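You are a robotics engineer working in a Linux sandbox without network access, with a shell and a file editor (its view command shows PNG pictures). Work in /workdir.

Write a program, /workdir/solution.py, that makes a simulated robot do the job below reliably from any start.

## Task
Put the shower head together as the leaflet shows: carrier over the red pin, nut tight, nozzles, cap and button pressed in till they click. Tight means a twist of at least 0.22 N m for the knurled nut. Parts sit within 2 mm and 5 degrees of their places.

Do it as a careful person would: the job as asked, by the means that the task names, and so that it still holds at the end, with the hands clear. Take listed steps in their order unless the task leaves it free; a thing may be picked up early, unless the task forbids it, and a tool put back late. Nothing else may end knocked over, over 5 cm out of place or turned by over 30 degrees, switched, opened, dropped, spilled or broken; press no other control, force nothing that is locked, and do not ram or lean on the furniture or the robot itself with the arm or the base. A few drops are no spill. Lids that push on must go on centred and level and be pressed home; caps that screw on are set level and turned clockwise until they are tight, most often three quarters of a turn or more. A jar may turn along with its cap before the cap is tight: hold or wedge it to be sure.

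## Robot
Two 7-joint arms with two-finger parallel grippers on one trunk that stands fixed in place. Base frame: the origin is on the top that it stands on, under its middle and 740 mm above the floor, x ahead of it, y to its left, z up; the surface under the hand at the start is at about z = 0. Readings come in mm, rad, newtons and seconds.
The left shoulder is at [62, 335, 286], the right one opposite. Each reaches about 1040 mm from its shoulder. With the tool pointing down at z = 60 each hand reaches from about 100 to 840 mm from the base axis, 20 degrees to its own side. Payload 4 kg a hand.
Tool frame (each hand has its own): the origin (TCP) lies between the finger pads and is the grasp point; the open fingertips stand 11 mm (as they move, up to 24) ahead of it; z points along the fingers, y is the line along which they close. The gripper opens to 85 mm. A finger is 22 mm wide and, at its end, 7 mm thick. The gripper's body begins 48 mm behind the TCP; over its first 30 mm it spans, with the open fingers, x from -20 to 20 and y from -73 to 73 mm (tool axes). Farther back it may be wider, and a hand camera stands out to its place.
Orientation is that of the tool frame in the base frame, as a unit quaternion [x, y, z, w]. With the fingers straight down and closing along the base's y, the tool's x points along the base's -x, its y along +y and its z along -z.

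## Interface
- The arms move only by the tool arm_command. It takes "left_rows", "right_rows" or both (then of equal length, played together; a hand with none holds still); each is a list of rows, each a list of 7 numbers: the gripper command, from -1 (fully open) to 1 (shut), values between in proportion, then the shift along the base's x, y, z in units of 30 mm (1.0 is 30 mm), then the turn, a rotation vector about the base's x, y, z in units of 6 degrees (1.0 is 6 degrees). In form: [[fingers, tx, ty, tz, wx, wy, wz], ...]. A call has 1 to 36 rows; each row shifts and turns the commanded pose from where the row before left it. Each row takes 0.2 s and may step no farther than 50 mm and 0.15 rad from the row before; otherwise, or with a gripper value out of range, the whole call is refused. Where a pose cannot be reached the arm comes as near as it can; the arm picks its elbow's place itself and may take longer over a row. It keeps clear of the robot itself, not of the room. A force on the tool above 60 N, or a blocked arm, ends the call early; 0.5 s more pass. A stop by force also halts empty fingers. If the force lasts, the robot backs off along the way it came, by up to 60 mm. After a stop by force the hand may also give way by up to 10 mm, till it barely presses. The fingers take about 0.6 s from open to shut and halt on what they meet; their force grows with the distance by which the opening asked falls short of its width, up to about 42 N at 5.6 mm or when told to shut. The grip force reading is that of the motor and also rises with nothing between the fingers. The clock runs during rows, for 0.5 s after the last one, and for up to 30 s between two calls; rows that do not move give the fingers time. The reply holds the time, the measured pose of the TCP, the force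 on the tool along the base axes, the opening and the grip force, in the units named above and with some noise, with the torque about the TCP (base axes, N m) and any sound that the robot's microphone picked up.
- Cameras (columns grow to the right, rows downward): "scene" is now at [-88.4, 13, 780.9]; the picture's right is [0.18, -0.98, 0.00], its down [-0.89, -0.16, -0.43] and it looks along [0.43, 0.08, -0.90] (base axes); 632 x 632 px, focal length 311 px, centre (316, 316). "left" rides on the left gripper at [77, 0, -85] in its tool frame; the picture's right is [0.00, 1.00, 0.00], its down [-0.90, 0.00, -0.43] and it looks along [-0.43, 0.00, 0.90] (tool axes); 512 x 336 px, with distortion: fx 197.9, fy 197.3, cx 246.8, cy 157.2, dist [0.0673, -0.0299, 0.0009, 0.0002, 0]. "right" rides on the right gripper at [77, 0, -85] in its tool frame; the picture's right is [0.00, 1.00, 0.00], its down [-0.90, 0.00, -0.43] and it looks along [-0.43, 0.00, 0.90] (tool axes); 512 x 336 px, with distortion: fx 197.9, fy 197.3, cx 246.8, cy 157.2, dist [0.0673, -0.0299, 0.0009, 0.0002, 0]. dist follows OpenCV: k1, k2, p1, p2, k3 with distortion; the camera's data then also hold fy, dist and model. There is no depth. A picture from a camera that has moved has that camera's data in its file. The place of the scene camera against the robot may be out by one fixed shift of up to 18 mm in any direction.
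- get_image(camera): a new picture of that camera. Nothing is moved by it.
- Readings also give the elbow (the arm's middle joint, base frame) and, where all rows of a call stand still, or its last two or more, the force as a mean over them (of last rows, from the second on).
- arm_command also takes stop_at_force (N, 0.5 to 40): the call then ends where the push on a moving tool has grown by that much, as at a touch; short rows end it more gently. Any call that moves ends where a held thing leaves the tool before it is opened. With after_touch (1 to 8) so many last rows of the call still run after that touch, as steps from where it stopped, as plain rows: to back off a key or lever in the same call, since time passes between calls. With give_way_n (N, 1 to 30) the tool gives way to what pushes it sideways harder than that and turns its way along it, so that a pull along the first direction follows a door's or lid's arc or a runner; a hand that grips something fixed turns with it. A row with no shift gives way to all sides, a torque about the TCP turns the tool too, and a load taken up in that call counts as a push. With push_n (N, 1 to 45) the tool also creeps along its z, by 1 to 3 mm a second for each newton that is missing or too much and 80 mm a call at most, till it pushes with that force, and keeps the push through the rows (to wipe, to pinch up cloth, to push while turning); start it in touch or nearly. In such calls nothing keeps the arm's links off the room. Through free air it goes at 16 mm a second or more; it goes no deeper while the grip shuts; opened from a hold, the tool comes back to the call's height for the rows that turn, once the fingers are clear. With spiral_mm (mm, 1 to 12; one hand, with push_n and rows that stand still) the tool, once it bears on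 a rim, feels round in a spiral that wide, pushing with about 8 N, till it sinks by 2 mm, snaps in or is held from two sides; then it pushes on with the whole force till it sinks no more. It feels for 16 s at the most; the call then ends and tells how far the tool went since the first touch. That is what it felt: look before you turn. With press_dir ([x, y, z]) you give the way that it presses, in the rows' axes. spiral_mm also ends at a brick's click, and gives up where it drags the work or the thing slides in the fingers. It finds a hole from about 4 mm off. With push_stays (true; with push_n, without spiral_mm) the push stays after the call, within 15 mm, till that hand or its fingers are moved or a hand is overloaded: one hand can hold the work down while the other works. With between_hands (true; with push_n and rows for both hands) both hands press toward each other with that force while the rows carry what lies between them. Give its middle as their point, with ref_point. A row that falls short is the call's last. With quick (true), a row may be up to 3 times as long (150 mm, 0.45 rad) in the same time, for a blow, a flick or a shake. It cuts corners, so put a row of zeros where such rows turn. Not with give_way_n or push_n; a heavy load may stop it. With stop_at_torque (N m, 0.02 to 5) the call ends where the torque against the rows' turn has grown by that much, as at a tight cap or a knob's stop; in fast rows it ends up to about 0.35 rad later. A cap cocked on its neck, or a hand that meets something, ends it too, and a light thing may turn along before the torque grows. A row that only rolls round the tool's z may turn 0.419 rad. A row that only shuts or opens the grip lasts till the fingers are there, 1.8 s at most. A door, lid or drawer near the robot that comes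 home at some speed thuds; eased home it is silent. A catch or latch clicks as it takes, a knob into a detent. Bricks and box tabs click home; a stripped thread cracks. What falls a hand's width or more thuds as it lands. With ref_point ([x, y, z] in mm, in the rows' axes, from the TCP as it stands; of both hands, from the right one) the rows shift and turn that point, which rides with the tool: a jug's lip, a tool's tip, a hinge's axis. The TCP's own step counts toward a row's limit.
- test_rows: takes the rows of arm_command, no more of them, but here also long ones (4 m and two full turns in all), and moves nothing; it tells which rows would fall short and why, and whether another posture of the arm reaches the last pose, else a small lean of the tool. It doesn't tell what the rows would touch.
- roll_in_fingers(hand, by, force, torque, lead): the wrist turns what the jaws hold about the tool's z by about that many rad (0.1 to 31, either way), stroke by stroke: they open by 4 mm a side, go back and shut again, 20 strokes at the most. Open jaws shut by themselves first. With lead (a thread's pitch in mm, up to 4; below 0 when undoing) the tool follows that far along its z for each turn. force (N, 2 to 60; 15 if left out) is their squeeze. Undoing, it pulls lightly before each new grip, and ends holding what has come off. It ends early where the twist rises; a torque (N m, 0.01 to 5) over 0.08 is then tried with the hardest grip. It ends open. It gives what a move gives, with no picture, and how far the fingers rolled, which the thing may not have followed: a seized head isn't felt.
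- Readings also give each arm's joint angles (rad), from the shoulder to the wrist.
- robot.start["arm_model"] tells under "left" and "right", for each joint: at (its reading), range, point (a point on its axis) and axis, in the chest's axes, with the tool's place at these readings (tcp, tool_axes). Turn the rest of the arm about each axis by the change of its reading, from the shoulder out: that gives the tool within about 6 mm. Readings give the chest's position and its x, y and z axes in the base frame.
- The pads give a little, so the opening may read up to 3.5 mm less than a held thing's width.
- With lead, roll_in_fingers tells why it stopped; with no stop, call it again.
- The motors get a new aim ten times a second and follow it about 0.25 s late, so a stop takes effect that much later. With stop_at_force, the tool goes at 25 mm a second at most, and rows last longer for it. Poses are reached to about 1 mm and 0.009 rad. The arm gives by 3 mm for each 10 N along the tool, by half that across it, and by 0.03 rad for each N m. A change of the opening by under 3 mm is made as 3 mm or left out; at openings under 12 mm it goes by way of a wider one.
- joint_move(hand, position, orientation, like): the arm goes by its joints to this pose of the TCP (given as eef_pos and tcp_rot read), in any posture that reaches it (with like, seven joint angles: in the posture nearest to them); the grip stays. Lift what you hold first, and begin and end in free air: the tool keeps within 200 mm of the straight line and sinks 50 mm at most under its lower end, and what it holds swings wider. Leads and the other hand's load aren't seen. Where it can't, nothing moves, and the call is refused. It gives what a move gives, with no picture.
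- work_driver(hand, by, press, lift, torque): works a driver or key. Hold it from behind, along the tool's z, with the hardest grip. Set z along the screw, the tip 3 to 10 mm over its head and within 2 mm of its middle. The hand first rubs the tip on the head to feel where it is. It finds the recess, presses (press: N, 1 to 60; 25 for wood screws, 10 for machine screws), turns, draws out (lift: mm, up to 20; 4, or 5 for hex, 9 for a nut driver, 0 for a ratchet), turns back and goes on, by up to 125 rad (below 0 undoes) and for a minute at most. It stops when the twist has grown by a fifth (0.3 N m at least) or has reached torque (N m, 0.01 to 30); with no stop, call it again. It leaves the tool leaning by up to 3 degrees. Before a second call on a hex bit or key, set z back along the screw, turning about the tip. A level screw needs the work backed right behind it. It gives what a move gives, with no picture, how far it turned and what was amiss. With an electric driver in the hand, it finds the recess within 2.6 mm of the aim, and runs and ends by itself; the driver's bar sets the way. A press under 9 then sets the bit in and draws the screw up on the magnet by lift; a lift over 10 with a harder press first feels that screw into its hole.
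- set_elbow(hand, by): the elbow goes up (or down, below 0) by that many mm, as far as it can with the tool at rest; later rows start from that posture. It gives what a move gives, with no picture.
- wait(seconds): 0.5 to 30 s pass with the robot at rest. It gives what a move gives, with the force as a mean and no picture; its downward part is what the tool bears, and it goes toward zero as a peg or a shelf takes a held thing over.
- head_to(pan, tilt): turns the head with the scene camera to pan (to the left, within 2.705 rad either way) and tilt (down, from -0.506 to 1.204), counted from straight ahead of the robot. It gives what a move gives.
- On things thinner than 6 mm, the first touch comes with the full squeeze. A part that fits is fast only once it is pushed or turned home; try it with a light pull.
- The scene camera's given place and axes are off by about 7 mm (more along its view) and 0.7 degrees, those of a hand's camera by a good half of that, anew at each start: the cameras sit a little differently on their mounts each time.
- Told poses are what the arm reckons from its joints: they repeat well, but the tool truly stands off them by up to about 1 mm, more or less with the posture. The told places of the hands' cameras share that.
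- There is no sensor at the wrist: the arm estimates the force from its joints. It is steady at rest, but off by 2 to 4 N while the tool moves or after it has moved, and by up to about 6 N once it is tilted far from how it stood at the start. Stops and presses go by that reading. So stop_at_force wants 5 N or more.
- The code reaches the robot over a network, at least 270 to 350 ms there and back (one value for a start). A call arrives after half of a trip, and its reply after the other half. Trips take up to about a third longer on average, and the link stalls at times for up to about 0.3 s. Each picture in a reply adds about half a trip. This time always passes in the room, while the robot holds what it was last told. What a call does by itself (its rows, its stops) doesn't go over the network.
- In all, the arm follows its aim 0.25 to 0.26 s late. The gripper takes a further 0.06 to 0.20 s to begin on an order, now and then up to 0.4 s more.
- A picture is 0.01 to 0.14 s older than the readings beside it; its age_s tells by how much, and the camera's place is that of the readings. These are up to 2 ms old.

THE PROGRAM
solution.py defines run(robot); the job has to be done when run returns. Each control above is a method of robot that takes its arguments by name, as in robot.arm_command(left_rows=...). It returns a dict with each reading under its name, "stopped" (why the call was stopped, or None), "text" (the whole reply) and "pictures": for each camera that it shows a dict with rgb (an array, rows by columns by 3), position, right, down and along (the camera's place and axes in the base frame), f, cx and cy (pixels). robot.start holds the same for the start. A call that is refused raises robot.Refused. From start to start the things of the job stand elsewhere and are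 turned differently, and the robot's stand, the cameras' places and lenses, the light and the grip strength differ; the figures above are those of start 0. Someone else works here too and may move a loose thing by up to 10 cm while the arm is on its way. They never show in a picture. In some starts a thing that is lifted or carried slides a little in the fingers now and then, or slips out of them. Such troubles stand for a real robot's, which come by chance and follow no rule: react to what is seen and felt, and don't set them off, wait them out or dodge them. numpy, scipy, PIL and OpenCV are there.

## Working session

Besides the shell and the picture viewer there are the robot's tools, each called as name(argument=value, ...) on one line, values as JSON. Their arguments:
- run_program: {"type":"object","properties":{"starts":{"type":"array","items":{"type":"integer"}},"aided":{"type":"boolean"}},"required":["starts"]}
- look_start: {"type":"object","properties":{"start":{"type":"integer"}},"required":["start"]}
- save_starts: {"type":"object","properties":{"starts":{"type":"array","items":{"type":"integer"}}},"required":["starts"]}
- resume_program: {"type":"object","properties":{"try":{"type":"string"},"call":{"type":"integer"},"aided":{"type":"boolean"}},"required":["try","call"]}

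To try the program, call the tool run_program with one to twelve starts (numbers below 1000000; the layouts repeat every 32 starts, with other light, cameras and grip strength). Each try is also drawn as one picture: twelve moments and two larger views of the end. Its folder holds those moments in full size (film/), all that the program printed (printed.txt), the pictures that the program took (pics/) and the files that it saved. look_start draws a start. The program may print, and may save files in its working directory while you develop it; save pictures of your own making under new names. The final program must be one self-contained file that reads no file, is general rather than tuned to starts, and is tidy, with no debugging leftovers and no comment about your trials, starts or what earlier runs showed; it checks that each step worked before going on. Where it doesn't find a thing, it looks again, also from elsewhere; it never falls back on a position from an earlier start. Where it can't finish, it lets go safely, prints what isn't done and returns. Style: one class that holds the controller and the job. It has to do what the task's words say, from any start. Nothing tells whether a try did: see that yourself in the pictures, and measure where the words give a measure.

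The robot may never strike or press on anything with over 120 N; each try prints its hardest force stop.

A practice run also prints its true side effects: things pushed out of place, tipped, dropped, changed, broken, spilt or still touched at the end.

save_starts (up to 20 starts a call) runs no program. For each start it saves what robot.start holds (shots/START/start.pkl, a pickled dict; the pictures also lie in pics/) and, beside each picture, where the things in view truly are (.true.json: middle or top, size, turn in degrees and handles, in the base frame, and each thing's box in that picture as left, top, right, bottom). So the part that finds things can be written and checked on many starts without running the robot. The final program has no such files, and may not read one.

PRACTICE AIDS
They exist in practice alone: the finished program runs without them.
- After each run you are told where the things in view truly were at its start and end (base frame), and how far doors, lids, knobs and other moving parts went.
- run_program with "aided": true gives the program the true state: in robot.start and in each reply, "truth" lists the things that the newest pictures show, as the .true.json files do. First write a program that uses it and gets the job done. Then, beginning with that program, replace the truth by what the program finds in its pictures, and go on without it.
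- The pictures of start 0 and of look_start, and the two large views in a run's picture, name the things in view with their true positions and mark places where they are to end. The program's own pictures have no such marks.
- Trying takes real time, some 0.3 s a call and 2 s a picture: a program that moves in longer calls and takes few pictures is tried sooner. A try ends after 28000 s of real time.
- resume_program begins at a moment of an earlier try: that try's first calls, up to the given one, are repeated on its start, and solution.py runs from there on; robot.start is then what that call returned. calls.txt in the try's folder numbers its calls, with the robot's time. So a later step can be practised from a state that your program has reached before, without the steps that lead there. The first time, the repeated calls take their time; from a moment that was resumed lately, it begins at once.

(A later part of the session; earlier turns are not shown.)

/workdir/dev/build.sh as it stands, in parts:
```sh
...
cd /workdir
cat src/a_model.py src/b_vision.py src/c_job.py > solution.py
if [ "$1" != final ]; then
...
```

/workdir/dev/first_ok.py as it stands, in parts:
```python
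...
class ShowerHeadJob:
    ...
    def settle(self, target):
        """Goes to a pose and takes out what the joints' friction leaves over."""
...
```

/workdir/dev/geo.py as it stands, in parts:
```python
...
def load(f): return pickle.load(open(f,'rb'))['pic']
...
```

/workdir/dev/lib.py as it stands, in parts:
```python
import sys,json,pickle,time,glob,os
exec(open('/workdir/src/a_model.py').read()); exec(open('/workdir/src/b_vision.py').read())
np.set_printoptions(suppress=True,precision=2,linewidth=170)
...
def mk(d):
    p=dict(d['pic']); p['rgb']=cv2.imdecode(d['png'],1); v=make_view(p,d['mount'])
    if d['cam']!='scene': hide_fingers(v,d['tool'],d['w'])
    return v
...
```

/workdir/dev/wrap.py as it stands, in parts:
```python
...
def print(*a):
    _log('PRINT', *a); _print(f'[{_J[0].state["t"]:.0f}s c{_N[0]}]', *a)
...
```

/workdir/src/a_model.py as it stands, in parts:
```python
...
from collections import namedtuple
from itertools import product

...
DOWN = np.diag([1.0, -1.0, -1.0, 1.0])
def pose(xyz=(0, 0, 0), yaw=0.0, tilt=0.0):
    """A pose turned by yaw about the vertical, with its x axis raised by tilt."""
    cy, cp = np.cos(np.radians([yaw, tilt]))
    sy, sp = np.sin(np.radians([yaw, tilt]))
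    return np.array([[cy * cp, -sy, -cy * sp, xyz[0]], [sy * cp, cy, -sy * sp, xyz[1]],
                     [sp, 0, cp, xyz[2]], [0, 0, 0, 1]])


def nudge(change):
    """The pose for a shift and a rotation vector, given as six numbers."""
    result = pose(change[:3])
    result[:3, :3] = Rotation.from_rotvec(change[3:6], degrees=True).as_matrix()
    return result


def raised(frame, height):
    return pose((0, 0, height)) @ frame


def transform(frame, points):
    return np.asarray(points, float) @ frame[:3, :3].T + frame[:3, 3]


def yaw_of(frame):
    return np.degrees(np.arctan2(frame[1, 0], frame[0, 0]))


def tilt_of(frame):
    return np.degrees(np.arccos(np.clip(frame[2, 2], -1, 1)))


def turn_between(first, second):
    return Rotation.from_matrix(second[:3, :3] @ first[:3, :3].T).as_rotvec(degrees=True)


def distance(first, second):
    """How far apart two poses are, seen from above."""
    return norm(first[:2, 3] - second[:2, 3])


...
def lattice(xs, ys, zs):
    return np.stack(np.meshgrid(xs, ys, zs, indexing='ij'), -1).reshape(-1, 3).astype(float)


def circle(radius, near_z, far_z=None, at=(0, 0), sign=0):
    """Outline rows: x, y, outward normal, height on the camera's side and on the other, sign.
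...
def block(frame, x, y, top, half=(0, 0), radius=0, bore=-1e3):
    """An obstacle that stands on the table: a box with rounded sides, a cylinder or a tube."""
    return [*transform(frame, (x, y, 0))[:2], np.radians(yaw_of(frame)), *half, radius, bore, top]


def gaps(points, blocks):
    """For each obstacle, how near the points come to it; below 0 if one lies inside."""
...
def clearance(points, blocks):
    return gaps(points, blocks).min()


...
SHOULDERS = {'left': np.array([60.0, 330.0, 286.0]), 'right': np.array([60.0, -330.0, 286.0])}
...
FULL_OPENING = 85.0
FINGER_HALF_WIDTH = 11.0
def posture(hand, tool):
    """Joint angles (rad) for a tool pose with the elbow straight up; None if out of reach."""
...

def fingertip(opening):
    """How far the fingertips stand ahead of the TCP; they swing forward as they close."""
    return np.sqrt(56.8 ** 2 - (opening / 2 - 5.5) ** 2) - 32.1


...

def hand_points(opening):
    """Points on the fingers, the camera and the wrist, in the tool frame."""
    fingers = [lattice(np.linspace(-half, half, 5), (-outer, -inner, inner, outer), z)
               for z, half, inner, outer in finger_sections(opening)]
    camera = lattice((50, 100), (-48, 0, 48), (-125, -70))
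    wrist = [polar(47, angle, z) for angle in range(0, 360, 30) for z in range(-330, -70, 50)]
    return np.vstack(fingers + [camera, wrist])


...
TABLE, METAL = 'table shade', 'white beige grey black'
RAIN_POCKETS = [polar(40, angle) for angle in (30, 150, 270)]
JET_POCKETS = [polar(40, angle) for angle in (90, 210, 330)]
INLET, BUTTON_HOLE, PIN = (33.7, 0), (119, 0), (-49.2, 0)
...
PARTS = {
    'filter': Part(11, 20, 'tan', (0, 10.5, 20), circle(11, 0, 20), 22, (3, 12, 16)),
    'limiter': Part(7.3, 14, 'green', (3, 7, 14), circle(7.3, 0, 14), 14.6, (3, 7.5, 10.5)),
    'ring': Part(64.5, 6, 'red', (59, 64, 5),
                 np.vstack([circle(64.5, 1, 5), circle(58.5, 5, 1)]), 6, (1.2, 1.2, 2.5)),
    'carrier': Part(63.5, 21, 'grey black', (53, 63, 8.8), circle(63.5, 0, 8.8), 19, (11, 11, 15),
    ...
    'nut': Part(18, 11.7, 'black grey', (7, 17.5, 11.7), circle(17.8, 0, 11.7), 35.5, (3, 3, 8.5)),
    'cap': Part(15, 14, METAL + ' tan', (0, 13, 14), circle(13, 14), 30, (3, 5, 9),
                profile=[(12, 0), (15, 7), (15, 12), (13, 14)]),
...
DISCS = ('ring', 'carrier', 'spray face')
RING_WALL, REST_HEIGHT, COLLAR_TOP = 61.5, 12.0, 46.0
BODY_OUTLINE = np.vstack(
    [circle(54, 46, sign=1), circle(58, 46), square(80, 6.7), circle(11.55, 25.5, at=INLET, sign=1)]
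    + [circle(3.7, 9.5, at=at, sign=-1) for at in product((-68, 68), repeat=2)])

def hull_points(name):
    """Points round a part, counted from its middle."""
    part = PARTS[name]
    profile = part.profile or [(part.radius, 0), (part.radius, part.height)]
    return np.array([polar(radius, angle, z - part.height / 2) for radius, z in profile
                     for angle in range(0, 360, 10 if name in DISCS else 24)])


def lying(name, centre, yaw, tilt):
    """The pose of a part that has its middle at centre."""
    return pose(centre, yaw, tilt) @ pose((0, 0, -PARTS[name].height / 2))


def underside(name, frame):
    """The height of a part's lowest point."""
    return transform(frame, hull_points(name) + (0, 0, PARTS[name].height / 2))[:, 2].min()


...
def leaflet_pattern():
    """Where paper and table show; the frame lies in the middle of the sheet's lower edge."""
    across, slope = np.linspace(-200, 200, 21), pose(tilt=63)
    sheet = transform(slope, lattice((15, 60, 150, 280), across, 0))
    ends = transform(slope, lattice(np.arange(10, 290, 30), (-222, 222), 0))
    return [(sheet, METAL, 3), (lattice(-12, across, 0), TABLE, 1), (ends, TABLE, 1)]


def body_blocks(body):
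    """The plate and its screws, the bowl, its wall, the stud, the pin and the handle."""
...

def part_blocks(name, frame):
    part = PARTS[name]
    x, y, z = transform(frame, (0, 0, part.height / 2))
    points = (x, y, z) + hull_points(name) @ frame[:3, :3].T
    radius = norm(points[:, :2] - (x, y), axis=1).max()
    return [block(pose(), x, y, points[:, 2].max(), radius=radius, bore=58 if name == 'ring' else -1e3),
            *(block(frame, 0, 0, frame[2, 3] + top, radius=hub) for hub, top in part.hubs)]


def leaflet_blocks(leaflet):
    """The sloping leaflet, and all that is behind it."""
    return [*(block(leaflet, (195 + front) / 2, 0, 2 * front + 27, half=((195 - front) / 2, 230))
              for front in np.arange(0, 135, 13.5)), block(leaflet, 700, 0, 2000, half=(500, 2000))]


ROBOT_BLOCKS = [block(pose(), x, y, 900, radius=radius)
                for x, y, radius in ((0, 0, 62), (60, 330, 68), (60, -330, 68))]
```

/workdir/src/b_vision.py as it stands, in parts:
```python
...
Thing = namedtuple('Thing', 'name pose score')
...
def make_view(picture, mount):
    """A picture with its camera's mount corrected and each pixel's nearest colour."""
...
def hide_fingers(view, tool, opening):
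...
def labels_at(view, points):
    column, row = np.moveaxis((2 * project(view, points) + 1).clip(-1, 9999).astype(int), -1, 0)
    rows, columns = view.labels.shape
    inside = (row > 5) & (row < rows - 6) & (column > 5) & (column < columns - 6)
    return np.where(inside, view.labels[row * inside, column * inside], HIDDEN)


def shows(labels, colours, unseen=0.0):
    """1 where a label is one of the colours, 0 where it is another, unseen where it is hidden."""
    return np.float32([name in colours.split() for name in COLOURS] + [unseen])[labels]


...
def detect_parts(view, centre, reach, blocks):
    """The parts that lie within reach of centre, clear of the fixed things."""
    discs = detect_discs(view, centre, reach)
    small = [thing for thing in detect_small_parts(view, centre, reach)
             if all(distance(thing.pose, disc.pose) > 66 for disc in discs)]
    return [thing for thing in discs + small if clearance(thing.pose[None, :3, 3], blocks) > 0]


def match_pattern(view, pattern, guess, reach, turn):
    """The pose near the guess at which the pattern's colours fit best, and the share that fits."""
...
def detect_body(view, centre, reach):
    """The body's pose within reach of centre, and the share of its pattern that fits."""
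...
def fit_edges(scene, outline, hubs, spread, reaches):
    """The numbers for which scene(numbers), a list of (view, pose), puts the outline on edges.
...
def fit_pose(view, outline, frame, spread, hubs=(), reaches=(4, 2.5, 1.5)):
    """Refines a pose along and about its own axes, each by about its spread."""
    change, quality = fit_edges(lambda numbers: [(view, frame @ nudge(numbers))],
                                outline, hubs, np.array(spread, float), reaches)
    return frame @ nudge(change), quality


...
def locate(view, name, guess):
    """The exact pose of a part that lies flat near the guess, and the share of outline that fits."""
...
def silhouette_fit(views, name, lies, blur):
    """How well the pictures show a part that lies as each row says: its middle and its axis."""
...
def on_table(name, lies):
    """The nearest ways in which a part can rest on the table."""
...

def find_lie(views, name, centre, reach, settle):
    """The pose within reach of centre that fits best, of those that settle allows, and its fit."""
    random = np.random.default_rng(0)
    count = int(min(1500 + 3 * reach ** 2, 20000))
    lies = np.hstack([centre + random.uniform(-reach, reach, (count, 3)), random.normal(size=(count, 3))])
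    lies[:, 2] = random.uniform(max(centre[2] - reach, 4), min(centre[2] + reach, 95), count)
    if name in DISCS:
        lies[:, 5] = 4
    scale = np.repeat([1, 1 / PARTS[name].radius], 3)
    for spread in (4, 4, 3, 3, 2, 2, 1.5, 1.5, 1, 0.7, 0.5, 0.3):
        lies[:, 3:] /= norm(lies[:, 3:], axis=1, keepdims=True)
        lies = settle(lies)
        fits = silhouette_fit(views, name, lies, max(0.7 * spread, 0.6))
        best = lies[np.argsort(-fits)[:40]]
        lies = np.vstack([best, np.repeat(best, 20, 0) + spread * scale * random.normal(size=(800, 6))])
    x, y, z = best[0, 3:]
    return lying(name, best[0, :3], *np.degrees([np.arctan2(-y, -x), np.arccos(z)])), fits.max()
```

```bash
cd /workdir && cat > src/c_plan.py <<'EOF'
# ---------------------------------------------------------------------------------- steps and grips

# place: where the part's underside ends, on the body or on the carrier; yaws: how it may be
# turned there; entry: how far above its place it can first meet a rim; clicks: a push fit
Step = namedtuple('Step', 'name place yaws entry clicks on_carrier', defaults=(False, False))
ANY_YAW = range(0, 360, 15)


def nozzle_step(name, pocket):
    angle = np.degrees(np.arctan2(pocket[1], pocket[0]))
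    return Step(name, (*pocket[:2], 3), (angle - 90, angle + 90), 5.8, True, True)


STEPS = [Step('filter', (*INLET, 16), (0, 180), 9.5),
         Step('limiter', (*INLET, 31), (0, 180), 5),
         Step('ring', (0, 0, 40), ANY_YAW, 6),
         Step('carrier', (0, 0, 46), (0,), 27),
         *(nozzle_step('rain nozzle', pocket) for pocket in RAIN_POCKETS),
         *(nozzle_step('jet nozzle', pocket) for pocket in JET_POCKETS),
         Step('spray face', (0, 0, -6), (0, 120, 240), 17, on_carrier=True),
         Step('nut', (0, 0, 68), ANY_YAW, 5),
         Step('cap', (0, 0, 73.7), ANY_YAW, 6.2, True),
         Step('button', (*BUTTON_HOLE, 32.4), ANY_YAW, 5.4, True)]

THREAD_PITCH, NUT_TORQUE = 1.25, 0.35
HOVER = 135.0
TILTS = (0, 8, -8, 15, -15, 22, -22, 30, -30, 38, 46, 54, 61, 68)
# The tilts at which a part can be set down, each with a penalty for the work that is then left.
RESTS = {0: 0, 15: 25, -15: 25, 80: 100, -80: 100, 90: 105, -90: 105, 180: 200}

# hold: the part's pose in the tool frame; final: good for setting the part in its place
Grip = namedtuple('Grip', 'tool opening hold final')


def hover_over(tool):
    """The tool lifted, and drawn back along its fingers till it passes over everything."""
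    tool = raised(tool, 25)
    return tool @ pose((0, 0, -np.clip((HOVER - tool[2, 3]) / -tool[2, 2], 0, 175)))


def viewpoint(tool):
    """Where the hand looks at a part from: with the camera straight over it, if it is upright."""
    return hover_over(tool) @ pose((0 if tilt_of(tool @ DOWN) > 1 else -60, 0, 0))


def stands(thing):
    """Whether a part is upright on the table, or the ring flat on its rest."""
    return tilt_of(thing.pose) < 0.1 and min(abs(thing.pose[2, 3] - z) for z in (0, REST_HEIGHT)) < 0.1


def rests_for(name, hold, tilts=(-31, 62)):
    """The ways to set a held part down that keep the tool's tilt within the given range."""
    slant = np.degrees(np.arctan2(hold[0, 2], -hold[2, 2]))
    if name in DISCS:
        return {0: 0}
    return {tilt: penalty for tilt, penalty in RESTS.items()
            if tilts[0] < (slant + tilt + 180) % 360 - 180 < tilts[1]}


def grips_for(thing):
    """All grips on a part, each with a penalty. A leaning finger holds it near its lower corner."""
    part, base, centre = PARTS[thing.name], thing.pose, middle_of(thing)
    least, usual, greatest = part.grip
    on_side, upset = 40 < tilt_of(base) < 140, tilt_of(base) > 40
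    if upset:
        base = pose((*centre[:2], underside(thing.name, base)), np.degrees(np.arctan2(-base[0, 1], base[1, 1])))
        least = usual = 2.5
        greatest = part.radius - 2 if on_side else greatest
    for tilt, yaw, side in product(TILTS, ANY_YAW, (-1, 1) if thing.name == 'ring' else (0,)):
        corner = FINGER_HALF_WIDTH * np.clip(tilt / 45, -1, 1)
        overhang = (FINGER_HALF_WIDTH - abs(corner)) * np.sin(np.radians(abs(tilt)))
        skew = abs((yaw + 90) % 180 - 90) if on_side else 0
        width = np.hypot(part.width, part.height) if skew else part.width
        lowest = least if tilt else usual
        for height in np.arange(lowest, greatest + 0.1, 1.5 if greatest - lowest < 5 else 3):
            tool = (base @ pose((0, 0, height + overhang), yaw, tilt) @ DOWN
                    @ pose((corner, side * RING_WALL, -fingertip(part.width))))
            hold = inv(tool) @ thing.pose
            if not len(part.holes):
                slant = np.degrees(np.arctan2(hold[0, 2], -hold[2, 2]))
                hold = pose(transform(inv(tool), centre)) @ DOWN @ lying(thing.name, (0, 0, 0), 0, -slant)
            final = thing.name == 'ring' or stands(thing) and not tilt
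            penalty = (min(rests_for(thing.name, hold).values(), default=300) + abs(tilt) / 4 if upset
                       else abs(tilt) + 28 * bool(tilt)) + 5 * (height - lowest) + 2 * skew
            yield penalty, Grip(tool, width + 13, hold, final)
            yield penalty + 12, Grip(tool, width + 6, hold, final)


EOF
cat > src/d_job.py <<'EOF'
# ---------------------------------------------------------------------------------- the job

class ShowerHeadJob:
    """Controls the robot and does the job. A step that goes wrong raises RuntimeError."""

    def __init__(self, robot):
        self.robot = robot
        self.state = robot.start
        self.hand = 'left'
        self.aim = {}
        self.opening = dict.fromkeys(SHOULDERS, FULL_OPENING)
        self.mount = {camera: np.zeros(6) for camera in ('scene', *SHOULDERS)}
        self.body = {}
        self.carrier = pose((0, 0, COLLAR_TOP))
        self.fixtures = []
        self.ring_rest = []
        self.things = []
        self.fitted = []
        self.remaining = list(STEPS)
        self.upset = {}
        self.held = None
        self.hold = None
        self.clicked = False

    # ------------------------------------------------------------------------------ motion

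    def call(self, control, **arguments):
        before = self.tool()
        self.state = getattr(self.robot, control)(**arguments)
        self.clicked |= any(line.startswith('heard') and ('snap' in line or 'click' in line)
                            for line in self.state['text'].splitlines())
        if self.held and (self.reading('gripper_width') < PARTS[self.held].width / 3
                          or 'left the tool' in (self.state['stopped'] or '')):
            self.upset[self.held] = ((0.25 * before + 0.75 * self.tool()) @ self.hold)[:3, 3]
            self.held, self.aim[self.hand] = None, self.tool()
            raise RuntimeError('it slipped out of the fingers')

    def reading(self, name):
        return self.state[f'{self.hand}_{name}']

    def tool(self):
        frame = pose(self.reading('eef_pos'))
        frame[:3, :3] = Rotation.from_quat(self.reading('tcp_rot')).as_matrix()
        return frame

    def play(self, steps, **options):
        """Runs rows, each a shift and a rotation vector, with the working hand."""
        fingers = 1 - 2 * self.opening[self.hand] / FULL_OPENING
        rows = [[fingers, *(np.divide(step, (30, 30, 30, 6, 6, 6)).tolist())] for step in steps]
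        self.call('arm_command', **{f'{self.hand}_rows': rows}, **options)

    def move(self, target, stride=35, **options):
        """Goes straight to a pose; tells whether the tool got there."""
        aim = self.aim[self.hand]
        way, turn = target[:3, 3] - aim[:3, 3], turn_between(aim, target)
        count = int(np.clip(np.ceil(max(norm(way) / stride, norm(turn) / 7)), 1, 36))
        self.play([np.append(way, turn) / count] * count, **options)
        short = self.state['stopped'] or 'out of reach' in self.state['text']
        self.aim[self.hand] = self.tool() if short else target
        return not short and norm(self.tool()[:3, 3] - target[:3, 3]) < 3

    def lift(self, height, **options):
        return self.move(raised(self.aim[self.hand], height), **options)

    def push(self, force, **options):
        self.play([np.zeros(6)] * (2 if options else 8), push_n=force, **options)
        self.aim[self.hand] = self.tool()

    def travel(self, target):
        """Goes by the joints, through free air, to a pose; tells whether the tool got there."""
        angles = posture(self.hand, target)
        if angles is None:
            return False
        try:
            self.call('joint_move', hand=self.hand, position=target[:3, 3].tolist(),
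                      orientation=Rotation.from_matrix(target[:3, :3]).as_quat().tolist(),
                      like=angles.tolist())
        except self.robot.Refused:
            return False
        arrived = not self.state['stopped'] and norm(self.tool()[:3, 3] - target[:3, 3]) < 3
        self.aim[self.hand] = target if arrived else self.tool()
        return arrived

    def set_fingers(self, opening):
        if opening != self.opening[self.hand]:
            self.opening[self.hand] = opening
            self.play([np.zeros(6)])

    def rise(self):
        """Lifts the tool straight out of the work, then back to the height for travel."""
        if self.tool()[2, 3] < HOVER - 5:
            hover = hover_over(self.aim[self.hand])
            self.lift(25, stride=9)
            if hover[2, 3] > self.aim[self.hand][2, 3] + 1:
                self.move(hover)

    def park(self):
        self.rise()
        high = pose((500, SHOULDERS[self.hand][1], 600), tilt=40) @ DOWN
        if norm(self.tool()[:3, 3] - high[:3, 3]) > 10 and not self.travel(high):
            self.move(pose((420, SHOULDERS[self.hand][1] / 2, 400), yaw_of(self.tool())) @ DOWN)
            if not self.travel(high):
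                raise RuntimeError(f'the {self.hand} arm cannot get out of the way')

    def use(self, hand):
        if hand != self.hand:
            self.park()
            self.hand = hand

    # ------------------------------------------------------------------------------ looking

    def look(self, camera=None):
        camera = camera or self.hand
        picture = self.robot.get_image(camera=camera)['pictures'][camera]
        view = make_view(picture, self.mount[camera])
        if camera == self.hand:
            hide_fingers(view, self.tool(), self.reading('gripper_width'))
        return view

    def look_at(self, spot, offsets, back):
        """Pictures of a spot by a hand's camera, from places that far beside it and back from it."""
        points, blocks = hand_points(FULL_OPENING), self.obstacles()
        hands = sorted(SHOULDERS, key=lambda hand: hand != self.hand)
        for tilt, turn, hand in product((0, 20, 40, 55), (0, 45, -45, 90, -90, 140, -140), hands):
            frame = pose((*spot[:2], 0), heading(hand, spot) + turn)
            tools = [hover_over(frame @ pose((-x, y, 0), 0, tilt) @ DOWN @ pose((0, 0, -back)))
                     for x, y in offsets]
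            tools = [tool for tool in tools if pose_cost(hand, [tool], points, blocks) < 40]
            if len(tools) > len(offsets) / 2:
                self.use(hand)
                self.set_fingers(FULL_OPENING)
                return [self.look() for tool in tools if self.travel(tool)]
        return []

    def take_stock(self, view, centre=None, reach=None):
        """Brings the list of loose parts up to date with a picture; gives those seen in it."""
        if centre is None:
            centre, reach = view.camera[:3, 3], 1.15 * view.camera[2, 3]
        seen = detect_parts(view, centre, reach, self.fixtures + ROBOT_BLOCKS)

        def outdated(thing):
            part = PARTS[thing.name]
            spots = transform(thing.pose, circle(part.radius * 0.9, part.band[2])[:, [0, 1, 4]])
            gone = (shows(labels_at(view, spots), TABLE).mean() > 0.9
                    and norm(thing.pose[:2, 3] - centre[:2]) < reach - 25)
            return gone or any(distance(thing.pose, other.pose) < 22
                               or thing.name == other.name and 'nozzle' not in thing.name
                               and thing.name != 'cap' for other in seen)

        self.things = [thing for thing in self.things if not outdated(thing)] + seen
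        return seen

    def survey(self):
        """Finds the body, calibrates the cameras on it, then finds the leaflet and the parts."""
        for self.hand in SHOULDERS:
            self.aim[self.hand] = self.tool()
            self.lift(max(380 - self.tool()[2, 3], 0))
        for self.hand in SHOULDERS:
            self.park()
        scene, rough = self.find_body()
        views = [self.calibrate('right', rough), self.calibrate('left', self.body['right'])]
        body = self.body['left']
        error = body[:3, 3] - detect_body(scene, body[:3, 3], 80)[0][:3, 3]
        self.mount['scene'][:3] = error @ scene.camera[:3, :3]
        scene = scene._replace(camera=scene.camera @ nudge(self.mount['scene']))
        leaflet, _ = match_pattern(scene, leaflet_pattern(), body @ pose((265, 0, 0)), (70, 250), 18)
        self.fixtures = body_blocks(body) + leaflet_blocks(leaflet)
        self.take_stock(scene, body[:3, 3], 650)
        for view in views:
            self.take_stock(view)

    def find_body(self):
        for pan in (None, 0.0, 0.6, -0.6):
            if pan is not None:
                self.call('head_to', pan=pan, tilt=1.0)
            scene = self.look('scene')
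            body, fit = detect_body(scene, (500, 0), 500)
            if fit > 0.6:
                return scene, body
        raise RuntimeError('the body was not found')

    def calibrate(self, hand, rough):
        """Measures a hand camera's mount and the body's pose from views all round the body."""
        self.use(hand)
        self.set_fingers(FULL_OPENING)
        centre, ahead = rough[:3, 3], heading(hand, rough[:3, 3])
        views, guesses = [], []
        for turn, back, side, z in ((0, 35, 0, 215), (-130, 40, 0, 125), (-65, 10, 30, 150),
                                    (0, 45, 0, 115), (65, 10, -30, 150), (130, 40, 0, 125)):
            if self.travel(pose(centre, ahead + turn) @ pose((-back, side, z)) @ DOWN):
                views.append(self.look())
                guesses.append(detect_body(views[-1], centre, 60))
                centre = max(guesses, key=lambda guess: guess[1])[0][:3, 3]
        if len(views) < 4:
            raise RuntimeError(f'the {hand} hand cannot look at the body')
        body = max(guesses, key=lambda guess: guess[1])[0]
        body[:3, 3] = np.median([guess[0][:3, 3] for guess in guesses], axis=0)

        def scene(numbers):
            frame = body @ pose((*numbers[6:8], 0), numbers[8])
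            return [(view._replace(camera=view.camera @ nudge(numbers)), frame) for view in views]

        numbers, quality = fit_edges(scene, BODY_OUTLINE, [(70, 40)],
                                     np.array([8, 8, 8, 1, 1, 1, 8, 8, 3.0]),
                                     (10, 7, 5, 3, 2, 1.5))
        if quality < 0.5:
            raise RuntimeError(f'the {hand} camera cannot be calibrated on the body')
        self.mount[hand] = numbers[:6]
        view, self.body[hand] = scene(numbers)[0]
        return view

    def known(self, name):
        return [thing for thing in self.things if thing.name == name]

    def forget(self, thing):
        self.things = [other for other in self.things if other is not thing]

    def find(self, name):
        """A loose part of that name. Where one is missing, looks for it from further places."""
        wanted = sum(step.name == name for step in self.remaining) if name in self.upset else 1
        searches = self.search(name)
        while len(self.known(name)) < wanted and next(searches, False):
            pass
        if not self.known(name):
            raise RuntimeError(f'no {name} was found')
        return max(self.known(name), key=lambda thing: thing.score - distance(thing.pose, self.tool()) / 2000)

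    def search(self, name):
        """Looks for a part in one place after another, and yields after each."""
        body = self.body[self.hand]

        def scan(spot):
            for view in self.look_at(spot, [(30, 0)], 280):
                self.take_stock(view)
            return True

        if name in self.upset:
            yield scan(self.upset[name])
            yield self.inspect(name, self.upset[name], 100) or True
        self.park()
        self.take_stock(self.look('scene'), body[:3, 3], 650)
        yield True
        for x in (0, 140) if name in self.upset else ():
            yield self.inspect(name, transform(body, (x, 0, 20)), 110) or True
        for y, x in product((-250, 0, 250, -450, 450), (80, -120)):
            yield scan(transform(body, (x, y, 0)))
        for spot in [body[:3, 3], *map(middle_of, self.things)]:
            yield self.inspect(name, spot, 90) or True

    def inspect(self, name, spot, reach, before=None):
        """Finds from several sides how a part lies near a spot, on the table or on other things."""
        views = self.look_at(spot, [(77, 0), (30, 90), (-40, 0), (30, -90)], 60)
        taken = [middle_of(thing) for thing in self.fitted + self.known(name) if thing is not before]
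        frame = find_lie(views, name, spot, reach, taken) if len(views) > 1 else None
        self.forget(before)
        if frame is None:
            return None
        thing = Thing(name, frame, 3.0)
        self.things = [other for other in self.things
                       if norm(middle_of(other) - middle_of(thing)) > 12] + [thing]
        return thing

    # ------------------------------------------------------------------------------ planning

    def obstacles(self, but=None):
        things = [thing for thing in self.things + self.fitted if thing is not but]
        ring_rest = [] if but is not None and but.name == 'ring' else self.ring_rest
        return sum(map(part_blocks, things), self.fixtures + ROBOT_BLOCKS + ring_rest)

    def seat(self, hand, step, yaw=0):
        carrier = self.carrier if step.on_carrier else pose()
        return self.body[hand] @ carrier @ pose(step.place, yaw)

    def plan_seat(self, hand, step, hold):
        """The cost and the pose of the handiest way to set a held part in its place."""
        body = self.body[hand]
        blocks = self.fixtures[len(body_blocks(body)):] + ROBOT_BLOCKS
        if step.name == 'ring':
            blocks = blocks + [block(body, *PIN, 56, radius=12)]
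        points = hand_points(PARTS[step.name].width + 4)
        options = []
        for seat in (self.seat(hand, step, yaw) for yaw in step.yaws):
            tool = seat @ inv(hold)
            options.append((pose_cost(hand, [tool, hover_over(tool)], points, blocks), seat))
        return min(options, key=lambda option: option[0])

    def plan_grip(self, thing, step, barred):
        """The best hand and grip for a part."""
        blocks, least, best = self.obstacles(but=thing), np.inf, None
        for (penalty, grip), hand in product(sorted(grips_for(thing), key=lambda option: option[0]), SHOULDERS):
            if penalty > least:
                break
            way = [grip.tool, raised(grip.tool, 22), hover_over(grip.tool)]
            cost = penalty + pose_cost(hand, way + [viewpoint(grip.tool)] * stands(thing),
                                       hand_points(grip.opening), blocks)
            cost += 6 if hand != self.hand else min(norm(turn_between(self.tool(), grip.tool)) / 10, 2)
            cost += 150 * sum(hand == other and norm(turn_between(tool, grip.tool)) < 20 for other, tool in barred)
            if cost < least and (not grip.final or self.plan_seat(hand, step, grip.hold)[0] < np.inf):
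                least, best = cost, (hand, grip)
        if best is None:
            self.forget(thing)
            raise RuntimeError(f'the {thing.name} cannot be reached')
        return best

    def plan_rests(self):
        """Poses in which the held part can be set on the free table, the best first."""
        name, part = self.held, PARTS[self.held]
        scene, blocks, points = self.look('scene'), self.obstacles(), hand_points(part.width + 13)
        area = np.vstack([circle(radius, 0)[:, [0, 1, 4]] for radius in (10, part.radius + 25)])
        spots = lattice(np.arange(-240, 241, 30), np.arange(-420, 421, 30), 0)
        options = []
        for spot in transform(self.body[self.hand], spots):
            gap = clearance(spot[None], blocks) - part.radius
            if (gap < 20 or not 300 < norm((spot - SHOULDERS[self.hand])[:2]) < 680
                    or shows(labels_at(scene, area + spot), TABLE).mean() < 0.98):
                continue
            for (tilt, penalty), turn in product(rests_for(name, self.hold, (-39, 69)).items(),
                                                 (0, -25, 25, -60, 60, -90, 90, 120, -120, 180)):
                yaw = heading(self.hand, spot) + turn - (yaw_of(inv(self.hold)) if len(part.holes) else 0)
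                frame = lying(name, spot, yaw, tilt)
                frame = raised(frame, -underside(name, frame))
                tool = frame @ inv(self.hold)
                tool = raised(tool, max(-transform(tool, hand_points(part.width))[:, 2].min(), 0))
                cost = pose_cost(self.hand, [raised(tool, 1.5), hover_over(tool)], points, blocks)
                if cost < np.inf:
                    cost += penalty + max(60 - gap, 0) / 2 + distance(tool, self.tool()) / 100
                    rest = lying(name, spot, yaw, tilt if abs(tilt) > 40 else 0)
                    options.append((cost, tool, raised(rest, -underside(name, rest))))
        return [option[1:] for option in sorted(options, key=lambda option: option[0])]

    # ------------------------------------------------------------------------------ handling

    def approach(self, step, barred):
        """Finds a part, looks at it closely and brings the open fingers over it."""
        thing, measured = self.find(step.name), False
        if step.name in self.upset and thing.score < 3:
            thing = self.inspect(step.name, middle_of(thing), 35, thing)
        for _ in range(8):
            if thing is None:
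                raise RuntimeError(f'the {step.name} is no longer where it was')
            hand, grip = self.plan_grip(thing, step, barred)
            place = viewpoint(grip.tool) if stands(thing) else hover_over(grip.tool)
            there = (measured and hand == self.hand and distance(self.tool(), place) < 30
                     and norm(turn_between(self.tool(), place)) < 20)
            self.use(hand)
            self.set_fingers(grip.opening)
            if there or self.travel(place):
                if stands(thing) and not there:
                    thing, measured = self.measure(thing), True
                    continue
                if self.move(hover_over(grip.tool)) and self.move(raised(grip.tool, 22), stride=25):
                    return thing, grip
            barred.append((hand, grip.tool))
            self.rise()
        raise RuntimeError(f'the hand did not get to the {step.name}')

    def measure(self, thing):
        """The standing part as the hand's camera now shows it; None if it is gone."""
        view = self.look()
        seen = [other for other in self.take_stock(view) if other.name == thing.name]
        self.forget(thing)
        if not seen:
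            return None
        nearest = min(seen, key=lambda other: distance(other.pose, thing.pose))
        frame, quality = locate(view, thing.name, nearest.pose)
        if quality < (0.6 if thing.name in DISCS else 0.35) and thing.name not in self.upset:
            self.upset[thing.name] = middle_of(nearest)
            raise RuntimeError(f'the {thing.name} does not seem to stand flat')
        self.forget(nearest)
        self.things.append(nearest._replace(pose=frame))
        return self.things[-1]

    def pick(self, step, barred):
        """Grips a part and lifts it; tells whether it can go to its place in this grip."""
        part = PARTS[step.name]
        thing, grip = self.approach(step, barred)
        self.forget(thing)
        self.things.append(thing._replace(score=2.0))
        if step.name == 'ring' and not self.ring_rest:
            self.ring_rest = [block(thing.pose, 0, 0, REST_HEIGHT, radius=76)]
        if not self.move(grip.tool, stop_at_force=14):
            if self.tool()[2, 3] > grip.tool[2, 3] + 2:
                barred.append((self.hand, grip.tool))
                raise RuntimeError(f'the fingers met something beside the {step.name}')
            self.lift(1.5)
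        self.set_fingers(0)
        least = part.width - 3.5 if stands(thing) else min(part.width, part.height) / 2
        if not least < self.reading('gripper_width') < grip.opening - 2.5:
            self.set_fingers(grip.opening)
            raise RuntimeError(f'the fingers did not get the {step.name}')
        self.forget(self.things[-1])
        self.held = step.name
        self.hold = pose(grip.tool[:3, :3].T @ (grip.tool - self.tool())[:3, 3] * (1, 0, 1)) @ grip.hold
        self.rise()
        return grip.final

    def measure_hold(self):
        """Measures how the ring, the carrier or the spray face lies in the fingers."""
        part, view, tool = PARTS[self.held], self.look(), self.tool()
        frame, quality = fit_held(view, self.held, tool, self.hold)
        if quality < 0.5:
            raise RuntimeError(f'the {self.held} does not lie well in the fingers')
        self.hold = frame

    def release(self, margin):
        """Opens the fingers by a margin."""
        self.held = None
        self.set_fingers(self.reading('gripper_width') + margin)

    def put_down(self):
        """Sets the held part on a free piece of table, as nearly upright as its grip allows."""
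        for tool, rest in self.plan_rests()[:8]:
            if self.travel(hover_over(tool)):
                self.move(raised(tool, 25))
                self.move(raised(tool, 8), stride=10)
                self.move(raised(tool, -0.3), stop_at_force=10)
                self.things.append(Thing(self.held, rest, 2.0))
                self.release(13)
                self.rise()
                return
        raise RuntimeError(f'there is no room to put the {self.held} down')

    def height_over(self, seat):
        return (self.tool() @ self.hold)[2, 3] - seat[2, 3]

    def insert(self, step):
        """Carries the held part over its place, sets it in and lets go of it."""
        for measured in (False, True) if step.name in DISCS else (True,):
            cost, seat = self.plan_seat(self.hand, step, self.hold)
            target = seat @ inv(self.hold)
            near = norm(turn_between(self.tool(), target)) < 20 and distance(self.tool(), target) < 40
            if cost == np.inf or not (self.move if near else self.travel)(hover_over(target)):
                raise RuntimeError(f'the hand cannot bring the {step.name} to its place')
            if not measured:
                self.measure_hold()
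        if not (self.move(raised(target, step.entry + 9)) and self.move(raised(target, step.entry + 3), stride=8)):
            raise RuntimeError(f'the {step.name} met something over its place')
        self.clicked = False
        if step.name == 'ring':
            lowest = transform(target, hand_points(PARTS['ring'].width))[:, 2].min()
            self.move(raised(target, COLLAR_TOP - lowest), stride=4)
        elif step.name == 'nut':
            self.screw_on(seat)
        else:
            self.set_in(step, seat)
        if self.held:
            self.release(6.5)
        try:
            if step.clicks and not self.clicked:
                self.press(step, seat)
            self.rise()
            self.check_seat(step, seat)
        except RuntimeError:
            self.upset[step.name] = seat[:3, 3]
            raise
        self.fitted.append(Thing(step.name, seat, 0))

    def set_in(self, step, seat):
        """Lowers the held part into its place, feeling for the hole if it meets a rim."""
        def inside():
            return self.clicked or self.height_over(seat) < (step.entry - 2.5 if step.clicks else 1.5)

        pressed_later = step.name in ('cap', 'button')
        self.move(raised(seat @ inv(self.hold), 1.2 if pressed_later else -0.5), stop_at_force=11)
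        if not inside():
            self.push(12, spiral_mm=3)
        if not inside():
            raise RuntimeError(f'the {step.name} did not go into its place')
        if step.clicks and not pressed_later and not self.clicked:
            self.push(25)
            self.lift(0.5)

    def press(self, step, seat):
        """Presses a part home with the shut fingertips."""
        height = PARTS[step.name].height + fingertip(0)
        top = pose(seat[:3, 3] + (0, 0, height), yaw_of(self.tool())) @ DOWN
        self.lift(top[2, 3] + step.entry + 6 - self.tool()[2, 3], stride=9)
        self.set_fingers(0)
        self.move(raised(top, step.entry + 3))
        self.move(top, stop_at_force=11)
        for force in (28, 42):
            if not self.clicked and self.tool()[2, 3] > top[2, 3] - 2:
                self.push(force)
        if not self.clicked:
            raise RuntimeError(f'the {step.name} did not click')

    def roll(self, by, **options):
        self.call('roll_in_fingers', hand=self.hand, by=by, force=30, lead=np.sign(by) * THREAD_PITCH, **options)
        self.opening[self.hand], self.aim[self.hand] = self.reading('gripper_width'), self.tool()

    def screw_on(self, seat):
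        """Sets the nut on the stud and turns it till it is tight."""
        self.lift(-4.5, stop_at_force=10)
        self.held = None
        for _ in range(3):
            self.roll(30, torque=NUT_TORQUE)
            if 'twist' in (self.state['stopped'] or ''):
                if self.height_over(seat) < 2:
                    return
                break
        self.roll(-30)
        self.upset['nut'] = seat[:3, 3]
        if self.reading('gripper_width') < PARTS['nut'].width + 2:
            self.held, self.opening[self.hand] = 'nut', 0
        raise RuntimeError('the nut did not get tight')

    def check_seat(self, step, seat):
        """Looks whether a part that gives no sign of its own has stayed in its place."""
        if step.clicks or step.name == 'nut':
            return
        part, view = PARTS[step.name], self.look()
        frame, quality = fit_pose(view, np.vstack([part.rim, *part.holes]), seat,
                                  (2, 2, 0, 0, 0, 3), part.hubs)
        if step.name == 'carrier':
            self.carrier = inv(self.body[self.hand]) @ frame

    def recover(self):
        """Gets the hand free after a mishap, with what it holds set down."""
        try:
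            self.rise()
            if self.held:
                self.upset.setdefault(self.held, self.tool()[:3, 3])
                self.put_down()
        except RuntimeError as trouble:
            if self.held:
                raise
            print(f'While setting it down: {trouble}')
            self.rise()

    def do_step(self, step):
        barred, troubles = [], 0
        for _ in range(20):
            try:
                if self.pick(step, barred):
                    return self.insert(step)
                self.put_down()
                barred.clear()
            except RuntimeError as trouble:
                print(f'{step.name}: {trouble}')
                self.recover()
                troubles += 1
                if troubles == 8:
                    break
        raise RuntimeError(f'the {step.name} could not be fitted')

    def run(self):
        try:
            self.survey()
            while self.remaining:
                self.do_step(self.remaining[0])
                self.remaining.pop(0)
            print('The shower head is put together.')
        except (RuntimeError, self.robot.Refused) as trouble:
            print(f'Stopped: {trouble}. Not done:', ', '.join(step.name for step in self.remaining))
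        self.park()


def run(robot):
    ShowerHeadJob(robot).run()
EOF
rm src/c_job.py
python3 - <<'EOF'
s=open('/workdir/src/a_model.py').read()
s=s.replace('''def fingertip(opening):''','''def heading(hand, point):
    """The direction from a hand's shoulder to a point."""
    away = point - SHOULDERS[hand]
    return np.degrees(np.arctan2(away[1], away[0]))


def pose_cost(hand, way, points, blocks):
    """How awkward the first of some tool poses is; infinite if the arm cannot take them all."""
    postures = []
    for tool in way:
        postures.append(posture(hand, tool))
        if postures[-1] is None:
            return np.inf
    points = np.vstack([transform(tool, points) for tool in way])
    room = gaps(points, blocks)
    if min(room.min(), points[:, 2].min()) < 0.8:
        return np.inf
    _, _, _, elbow, twist, _, roll = postures[0]
    return 3 * np.sum((12 - room).clip(0)) + abs(roll) + 4 * abs(twist) + 20 * max(0.7 - elbow, 0)


def fingertip(opening):''')
s=s.replace('''def hand_points(opening):''','''@lru_cache
def hand_points(opening):''')
s=s.replace('''def hull_points(name):''','''@lru_cache
def hull_points(name):''')
s=s.replace("from itertools import product","from functools import lru_cache\nfrom itertools import product")
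s=s.replace('''def part_blocks(name, frame):
    part = PARTS[name]
    x, y, z = transform(frame, (0, 0, part.height / 2))
''','''def part_blocks(thing):
    name, frame, part = thing.name, thing.pose, PARTS[thing.name]
    x, y, z = middle_of(thing)
''')
s=s.replace('''def underside(name, frame):''','''def middle_of(thing):
    return transform(thing.pose, (0, 0, PARTS[thing.name].height / 2))


def underside(name, frame):''')
s=s.replace("METAL + ' tan', (0, 13, 14)","'beige grey black tan', (0, 13, 14)")
open('/workdir/src/a_model.py','w').write(s)

s=open('/workdir/src/b_vision.py').read()
a=s.index('def find_lie(')
s=s[:a]+'''def best_lie(views, name, centre, reach, taken, settle):
    """The pose within reach of centre that fits best, of those that settle allows, and its fit."""
    random = np.random.default_rng(0)
    count = int(min(1500 + 3 * reach ** 2, 20000))
    lies = np.hstack([centre + random.uniform(-reach, reach, (count, 3)), random.normal(size=(count, 3))])
    lies[:, 2] = random.uniform(4, min(centre[2] + reach, 95), count)
    if name in DISCS:
        lies[:, 5] = 4
    scale = np.repeat([1, 1 / PARTS[name].radius], 3)
    for spread in (4, 4, 3, 3, 2, 2, 1.5, 1.5, 1, 0.7, 0.5, 0.3):
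        lies[:, 3:] /= norm(lies[:, 3:], axis=1, keepdims=True)
        lies = settle(lies)
        fits = silhouette_fit(views, name, lies, max(0.7 * spread, 0.6))
        for place in taken if name not in DISCS else ():
            fits[norm(lies[:, :3] - place, axis=1) < 9] = 0
        best = lies[np.argsort(-fits)[:40]]
        lies = np.vstack([best, np.repeat(best, 20, 0) + spread * scale * random.normal(size=(800, 6))])
    x, y, z = best[0, 3:]
    return lying(name, best[0, :3], *np.degrees([np.arctan2(-y, -x), np.arccos(z)])), fits.max()


def find_lie(views, name, centre, reach, taken):
    """The pose of a part that may lie in any way within reach of centre; None if there is none."""
    resting, resting_fit = best_lie(views, name, centre, reach, taken, lambda lies: on_table(name, lies))
    free, free_fit = best_lie(views, name, centre, reach, taken, lambda lies: lies)
    if max(resting_fit, free_fit) < 0.5:
        return None
    return resting if resting_fit > free_fit - 0.04 else free


def fit_held(view, name, tool, hold):
    """The pose in the tool frame of a held ring, carrier or spray face, and the share that fits."""
    part = PARTS[name]
    pads = pose((0, 0, fingertip(part.width) - 3))
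    if name == 'ring':
        trials = [pads @ nudge((0, 0, 0, *turn)) @ inv(pads) @ hold
                  for turn in product(range(-12, 13, 2), repeat=3)]
        hold = max(trials, key=lambda trial: shows(labels_at(view, transform(
            tool @ trial, part.rim[:, [0, 1]] @ np.eye(2, 3) - part.rim[:, 2:4] @ np.eye(2, 3) * 0 + (0, 0, 3))), 'red', 0.5).mean())

    def moved(numbers):
        return pads @ nudge(numbers) @ inv(pads) @ hold

    spread = (3, 1, 2, 3, 3, 3) if name == 'ring' else (2, 0.5, 1, 1, 2, 2)
    numbers, quality = fit_edges(lambda numbers: [(view, tool @ moved(numbers))],
                                 np.vstack([part.rim, *part.holes]), part.hubs,
                                 np.array(spread, float), (4, 2.5, 1.5))
    return (moved(numbers) if name == 'ring' or np.abs(numbers).max() > 1.5 else hold), quality


'''
open('/workdir/src/b_vision.py','w').write(s)
EOF
sed -i 's|src/c_job.py|src/c_plan.py src/d_job.py|' dev/build.sh
sed -i "s|exec(open('/workdir/src/b_vision.py').read())|exec(open('/workdir/src/b_vision.py').read()); exec(open('/workdir/src/c_plan.py').read())|" dev/lib.py
dev/build.sh
cat > dev/t_held.py <<'EOF'
exec(open('/workdir/dev/lib.py').read())
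for f in sorted(glob.glob('/workdir/runs/01[678]*/views.pkl')):
    V=pickle.load(open(f,'rb')); first=None; out=''
    for d in V:
        if d['held']=='ring' and d['cam']!='scene':
            if first is None: first=d['hold']; continue
            t0=time.time(); h,q=fit_held(mk(d),'ring',d['tool'],first); F=d['tool']@h
            t=[t for t in d['truth'] if t['name']=='sealing ring'][0]
            out+=f" err{((t['centre']-transform(F,(0,0,3)))@d['tool'][:3,:3]).round(1)} tilt {tilt_of(F):.1f}/{t['tilt']} q{q:.2f} |"
    print(f.split('/')[-2][4:],out)
print(time.time()-t0)
EOF
python3 dev/t_held.py
```

```text
start1  err[-0.8 -0.7  0.5] tilt 0.5/0 q0.95 | err[-0.7  0.1 -0.4] tilt 0.6/0 q0.94 |
start12  err[-0.5  0.   0.3] tilt 0.3/0 q0.96 | err[-0.   0.  -0.3] tilt 0.4/0 q1.00 |
start2  err[-0.5 -1.2 -0.5] tilt 1.1/0 q0.92 | err[-0.4 -0.8  0.5] tilt 0.4/0 q0.87 |
start3  err[ 0.7 -0.5 -0.1] tilt 0.4/0 q0.97 | err[ 0.5 -0.2  0.3] tilt 0.3/0 q0.97 |
start4  err[-0.4 -0.4 -0.2] tilt 0.7/0 q0.90 | err[-0.4 -0.3  0.1] tilt 0.4/0 q0.90 |
start5  err[0.9 0.1 0.2] tilt 0.5/0 q0.97 | err[ 1.  -0.7  0.5] tilt 0.9/0 q0.93 |
start6  err[0.2 0.2 0.4] tilt 0.4/0 q0.99 | err[-0.2  0.3  0.4] tilt 0.6/0 q0.89 |
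start7  err[ 0.6  0.1 -0.2] tilt 0.5/0 q0.98 | err[ 0.4 -1.   0.4] tilt 0.5/0 q0.92 |
start8  err[0.8 1.1 0.3] tilt 0.3/0 q0.97 | err[ 2.3 -0.4  0.6] tilt 0.4/0 q0.95 |
start9  err[-0.1 -1.3 -0.9] tilt 1.1/0 q0.90 | err[-0.1 -0.5  0.9] tilt 0.4/1 q0.91 |
start10  err[-0.1  0.   0.9] tilt 0.4/0 q0.94 | err[-0.9  0.9  0.6] tilt 0.3/0 q0.93 |
start11  err[-0.5 -1.4  0.5] tilt 0.5/0 q0.97 | err[-0.3 -0.9  0.4] tilt 0.5/0 q0.90 |
start13  err[-0.3 -0.7  0.1] tilt 0.7/0 q0.93 | err[ 0.3 -0.2  0.4] tilt 0.8/0 q0.93 |
start14  err[0.5 0.6 0.1] tilt 0.9/0 q0.98 | err[0.2 0.1 0.8] tilt 0.8/0 q0.97 |
start15  err[0.6 0.8 0.3] tilt 2.1/2 q0.99 | err[1.  0.8 1.2] tilt 8.8/9 q0.91 |
start37  err[ 1.  -0.8  0.6] tilt 0.6/0 q0.98 | err[-0.4 -1.7 -0. ] tilt 0.5/0 q0.95 |
start39  err[-1.  -0.5  0.3] tilt 0.7/0 q0.95 | err[-1.5 -0.4  1. ] tilt 0.5/0 q0.92 |
start44  err[-0.4 -0.4  0.9] tilt 0.3/0 q0.96 | err[-0.2 -0.1  0.4] tilt 0.6/0 q0.99 |
0.28157615661621094
```

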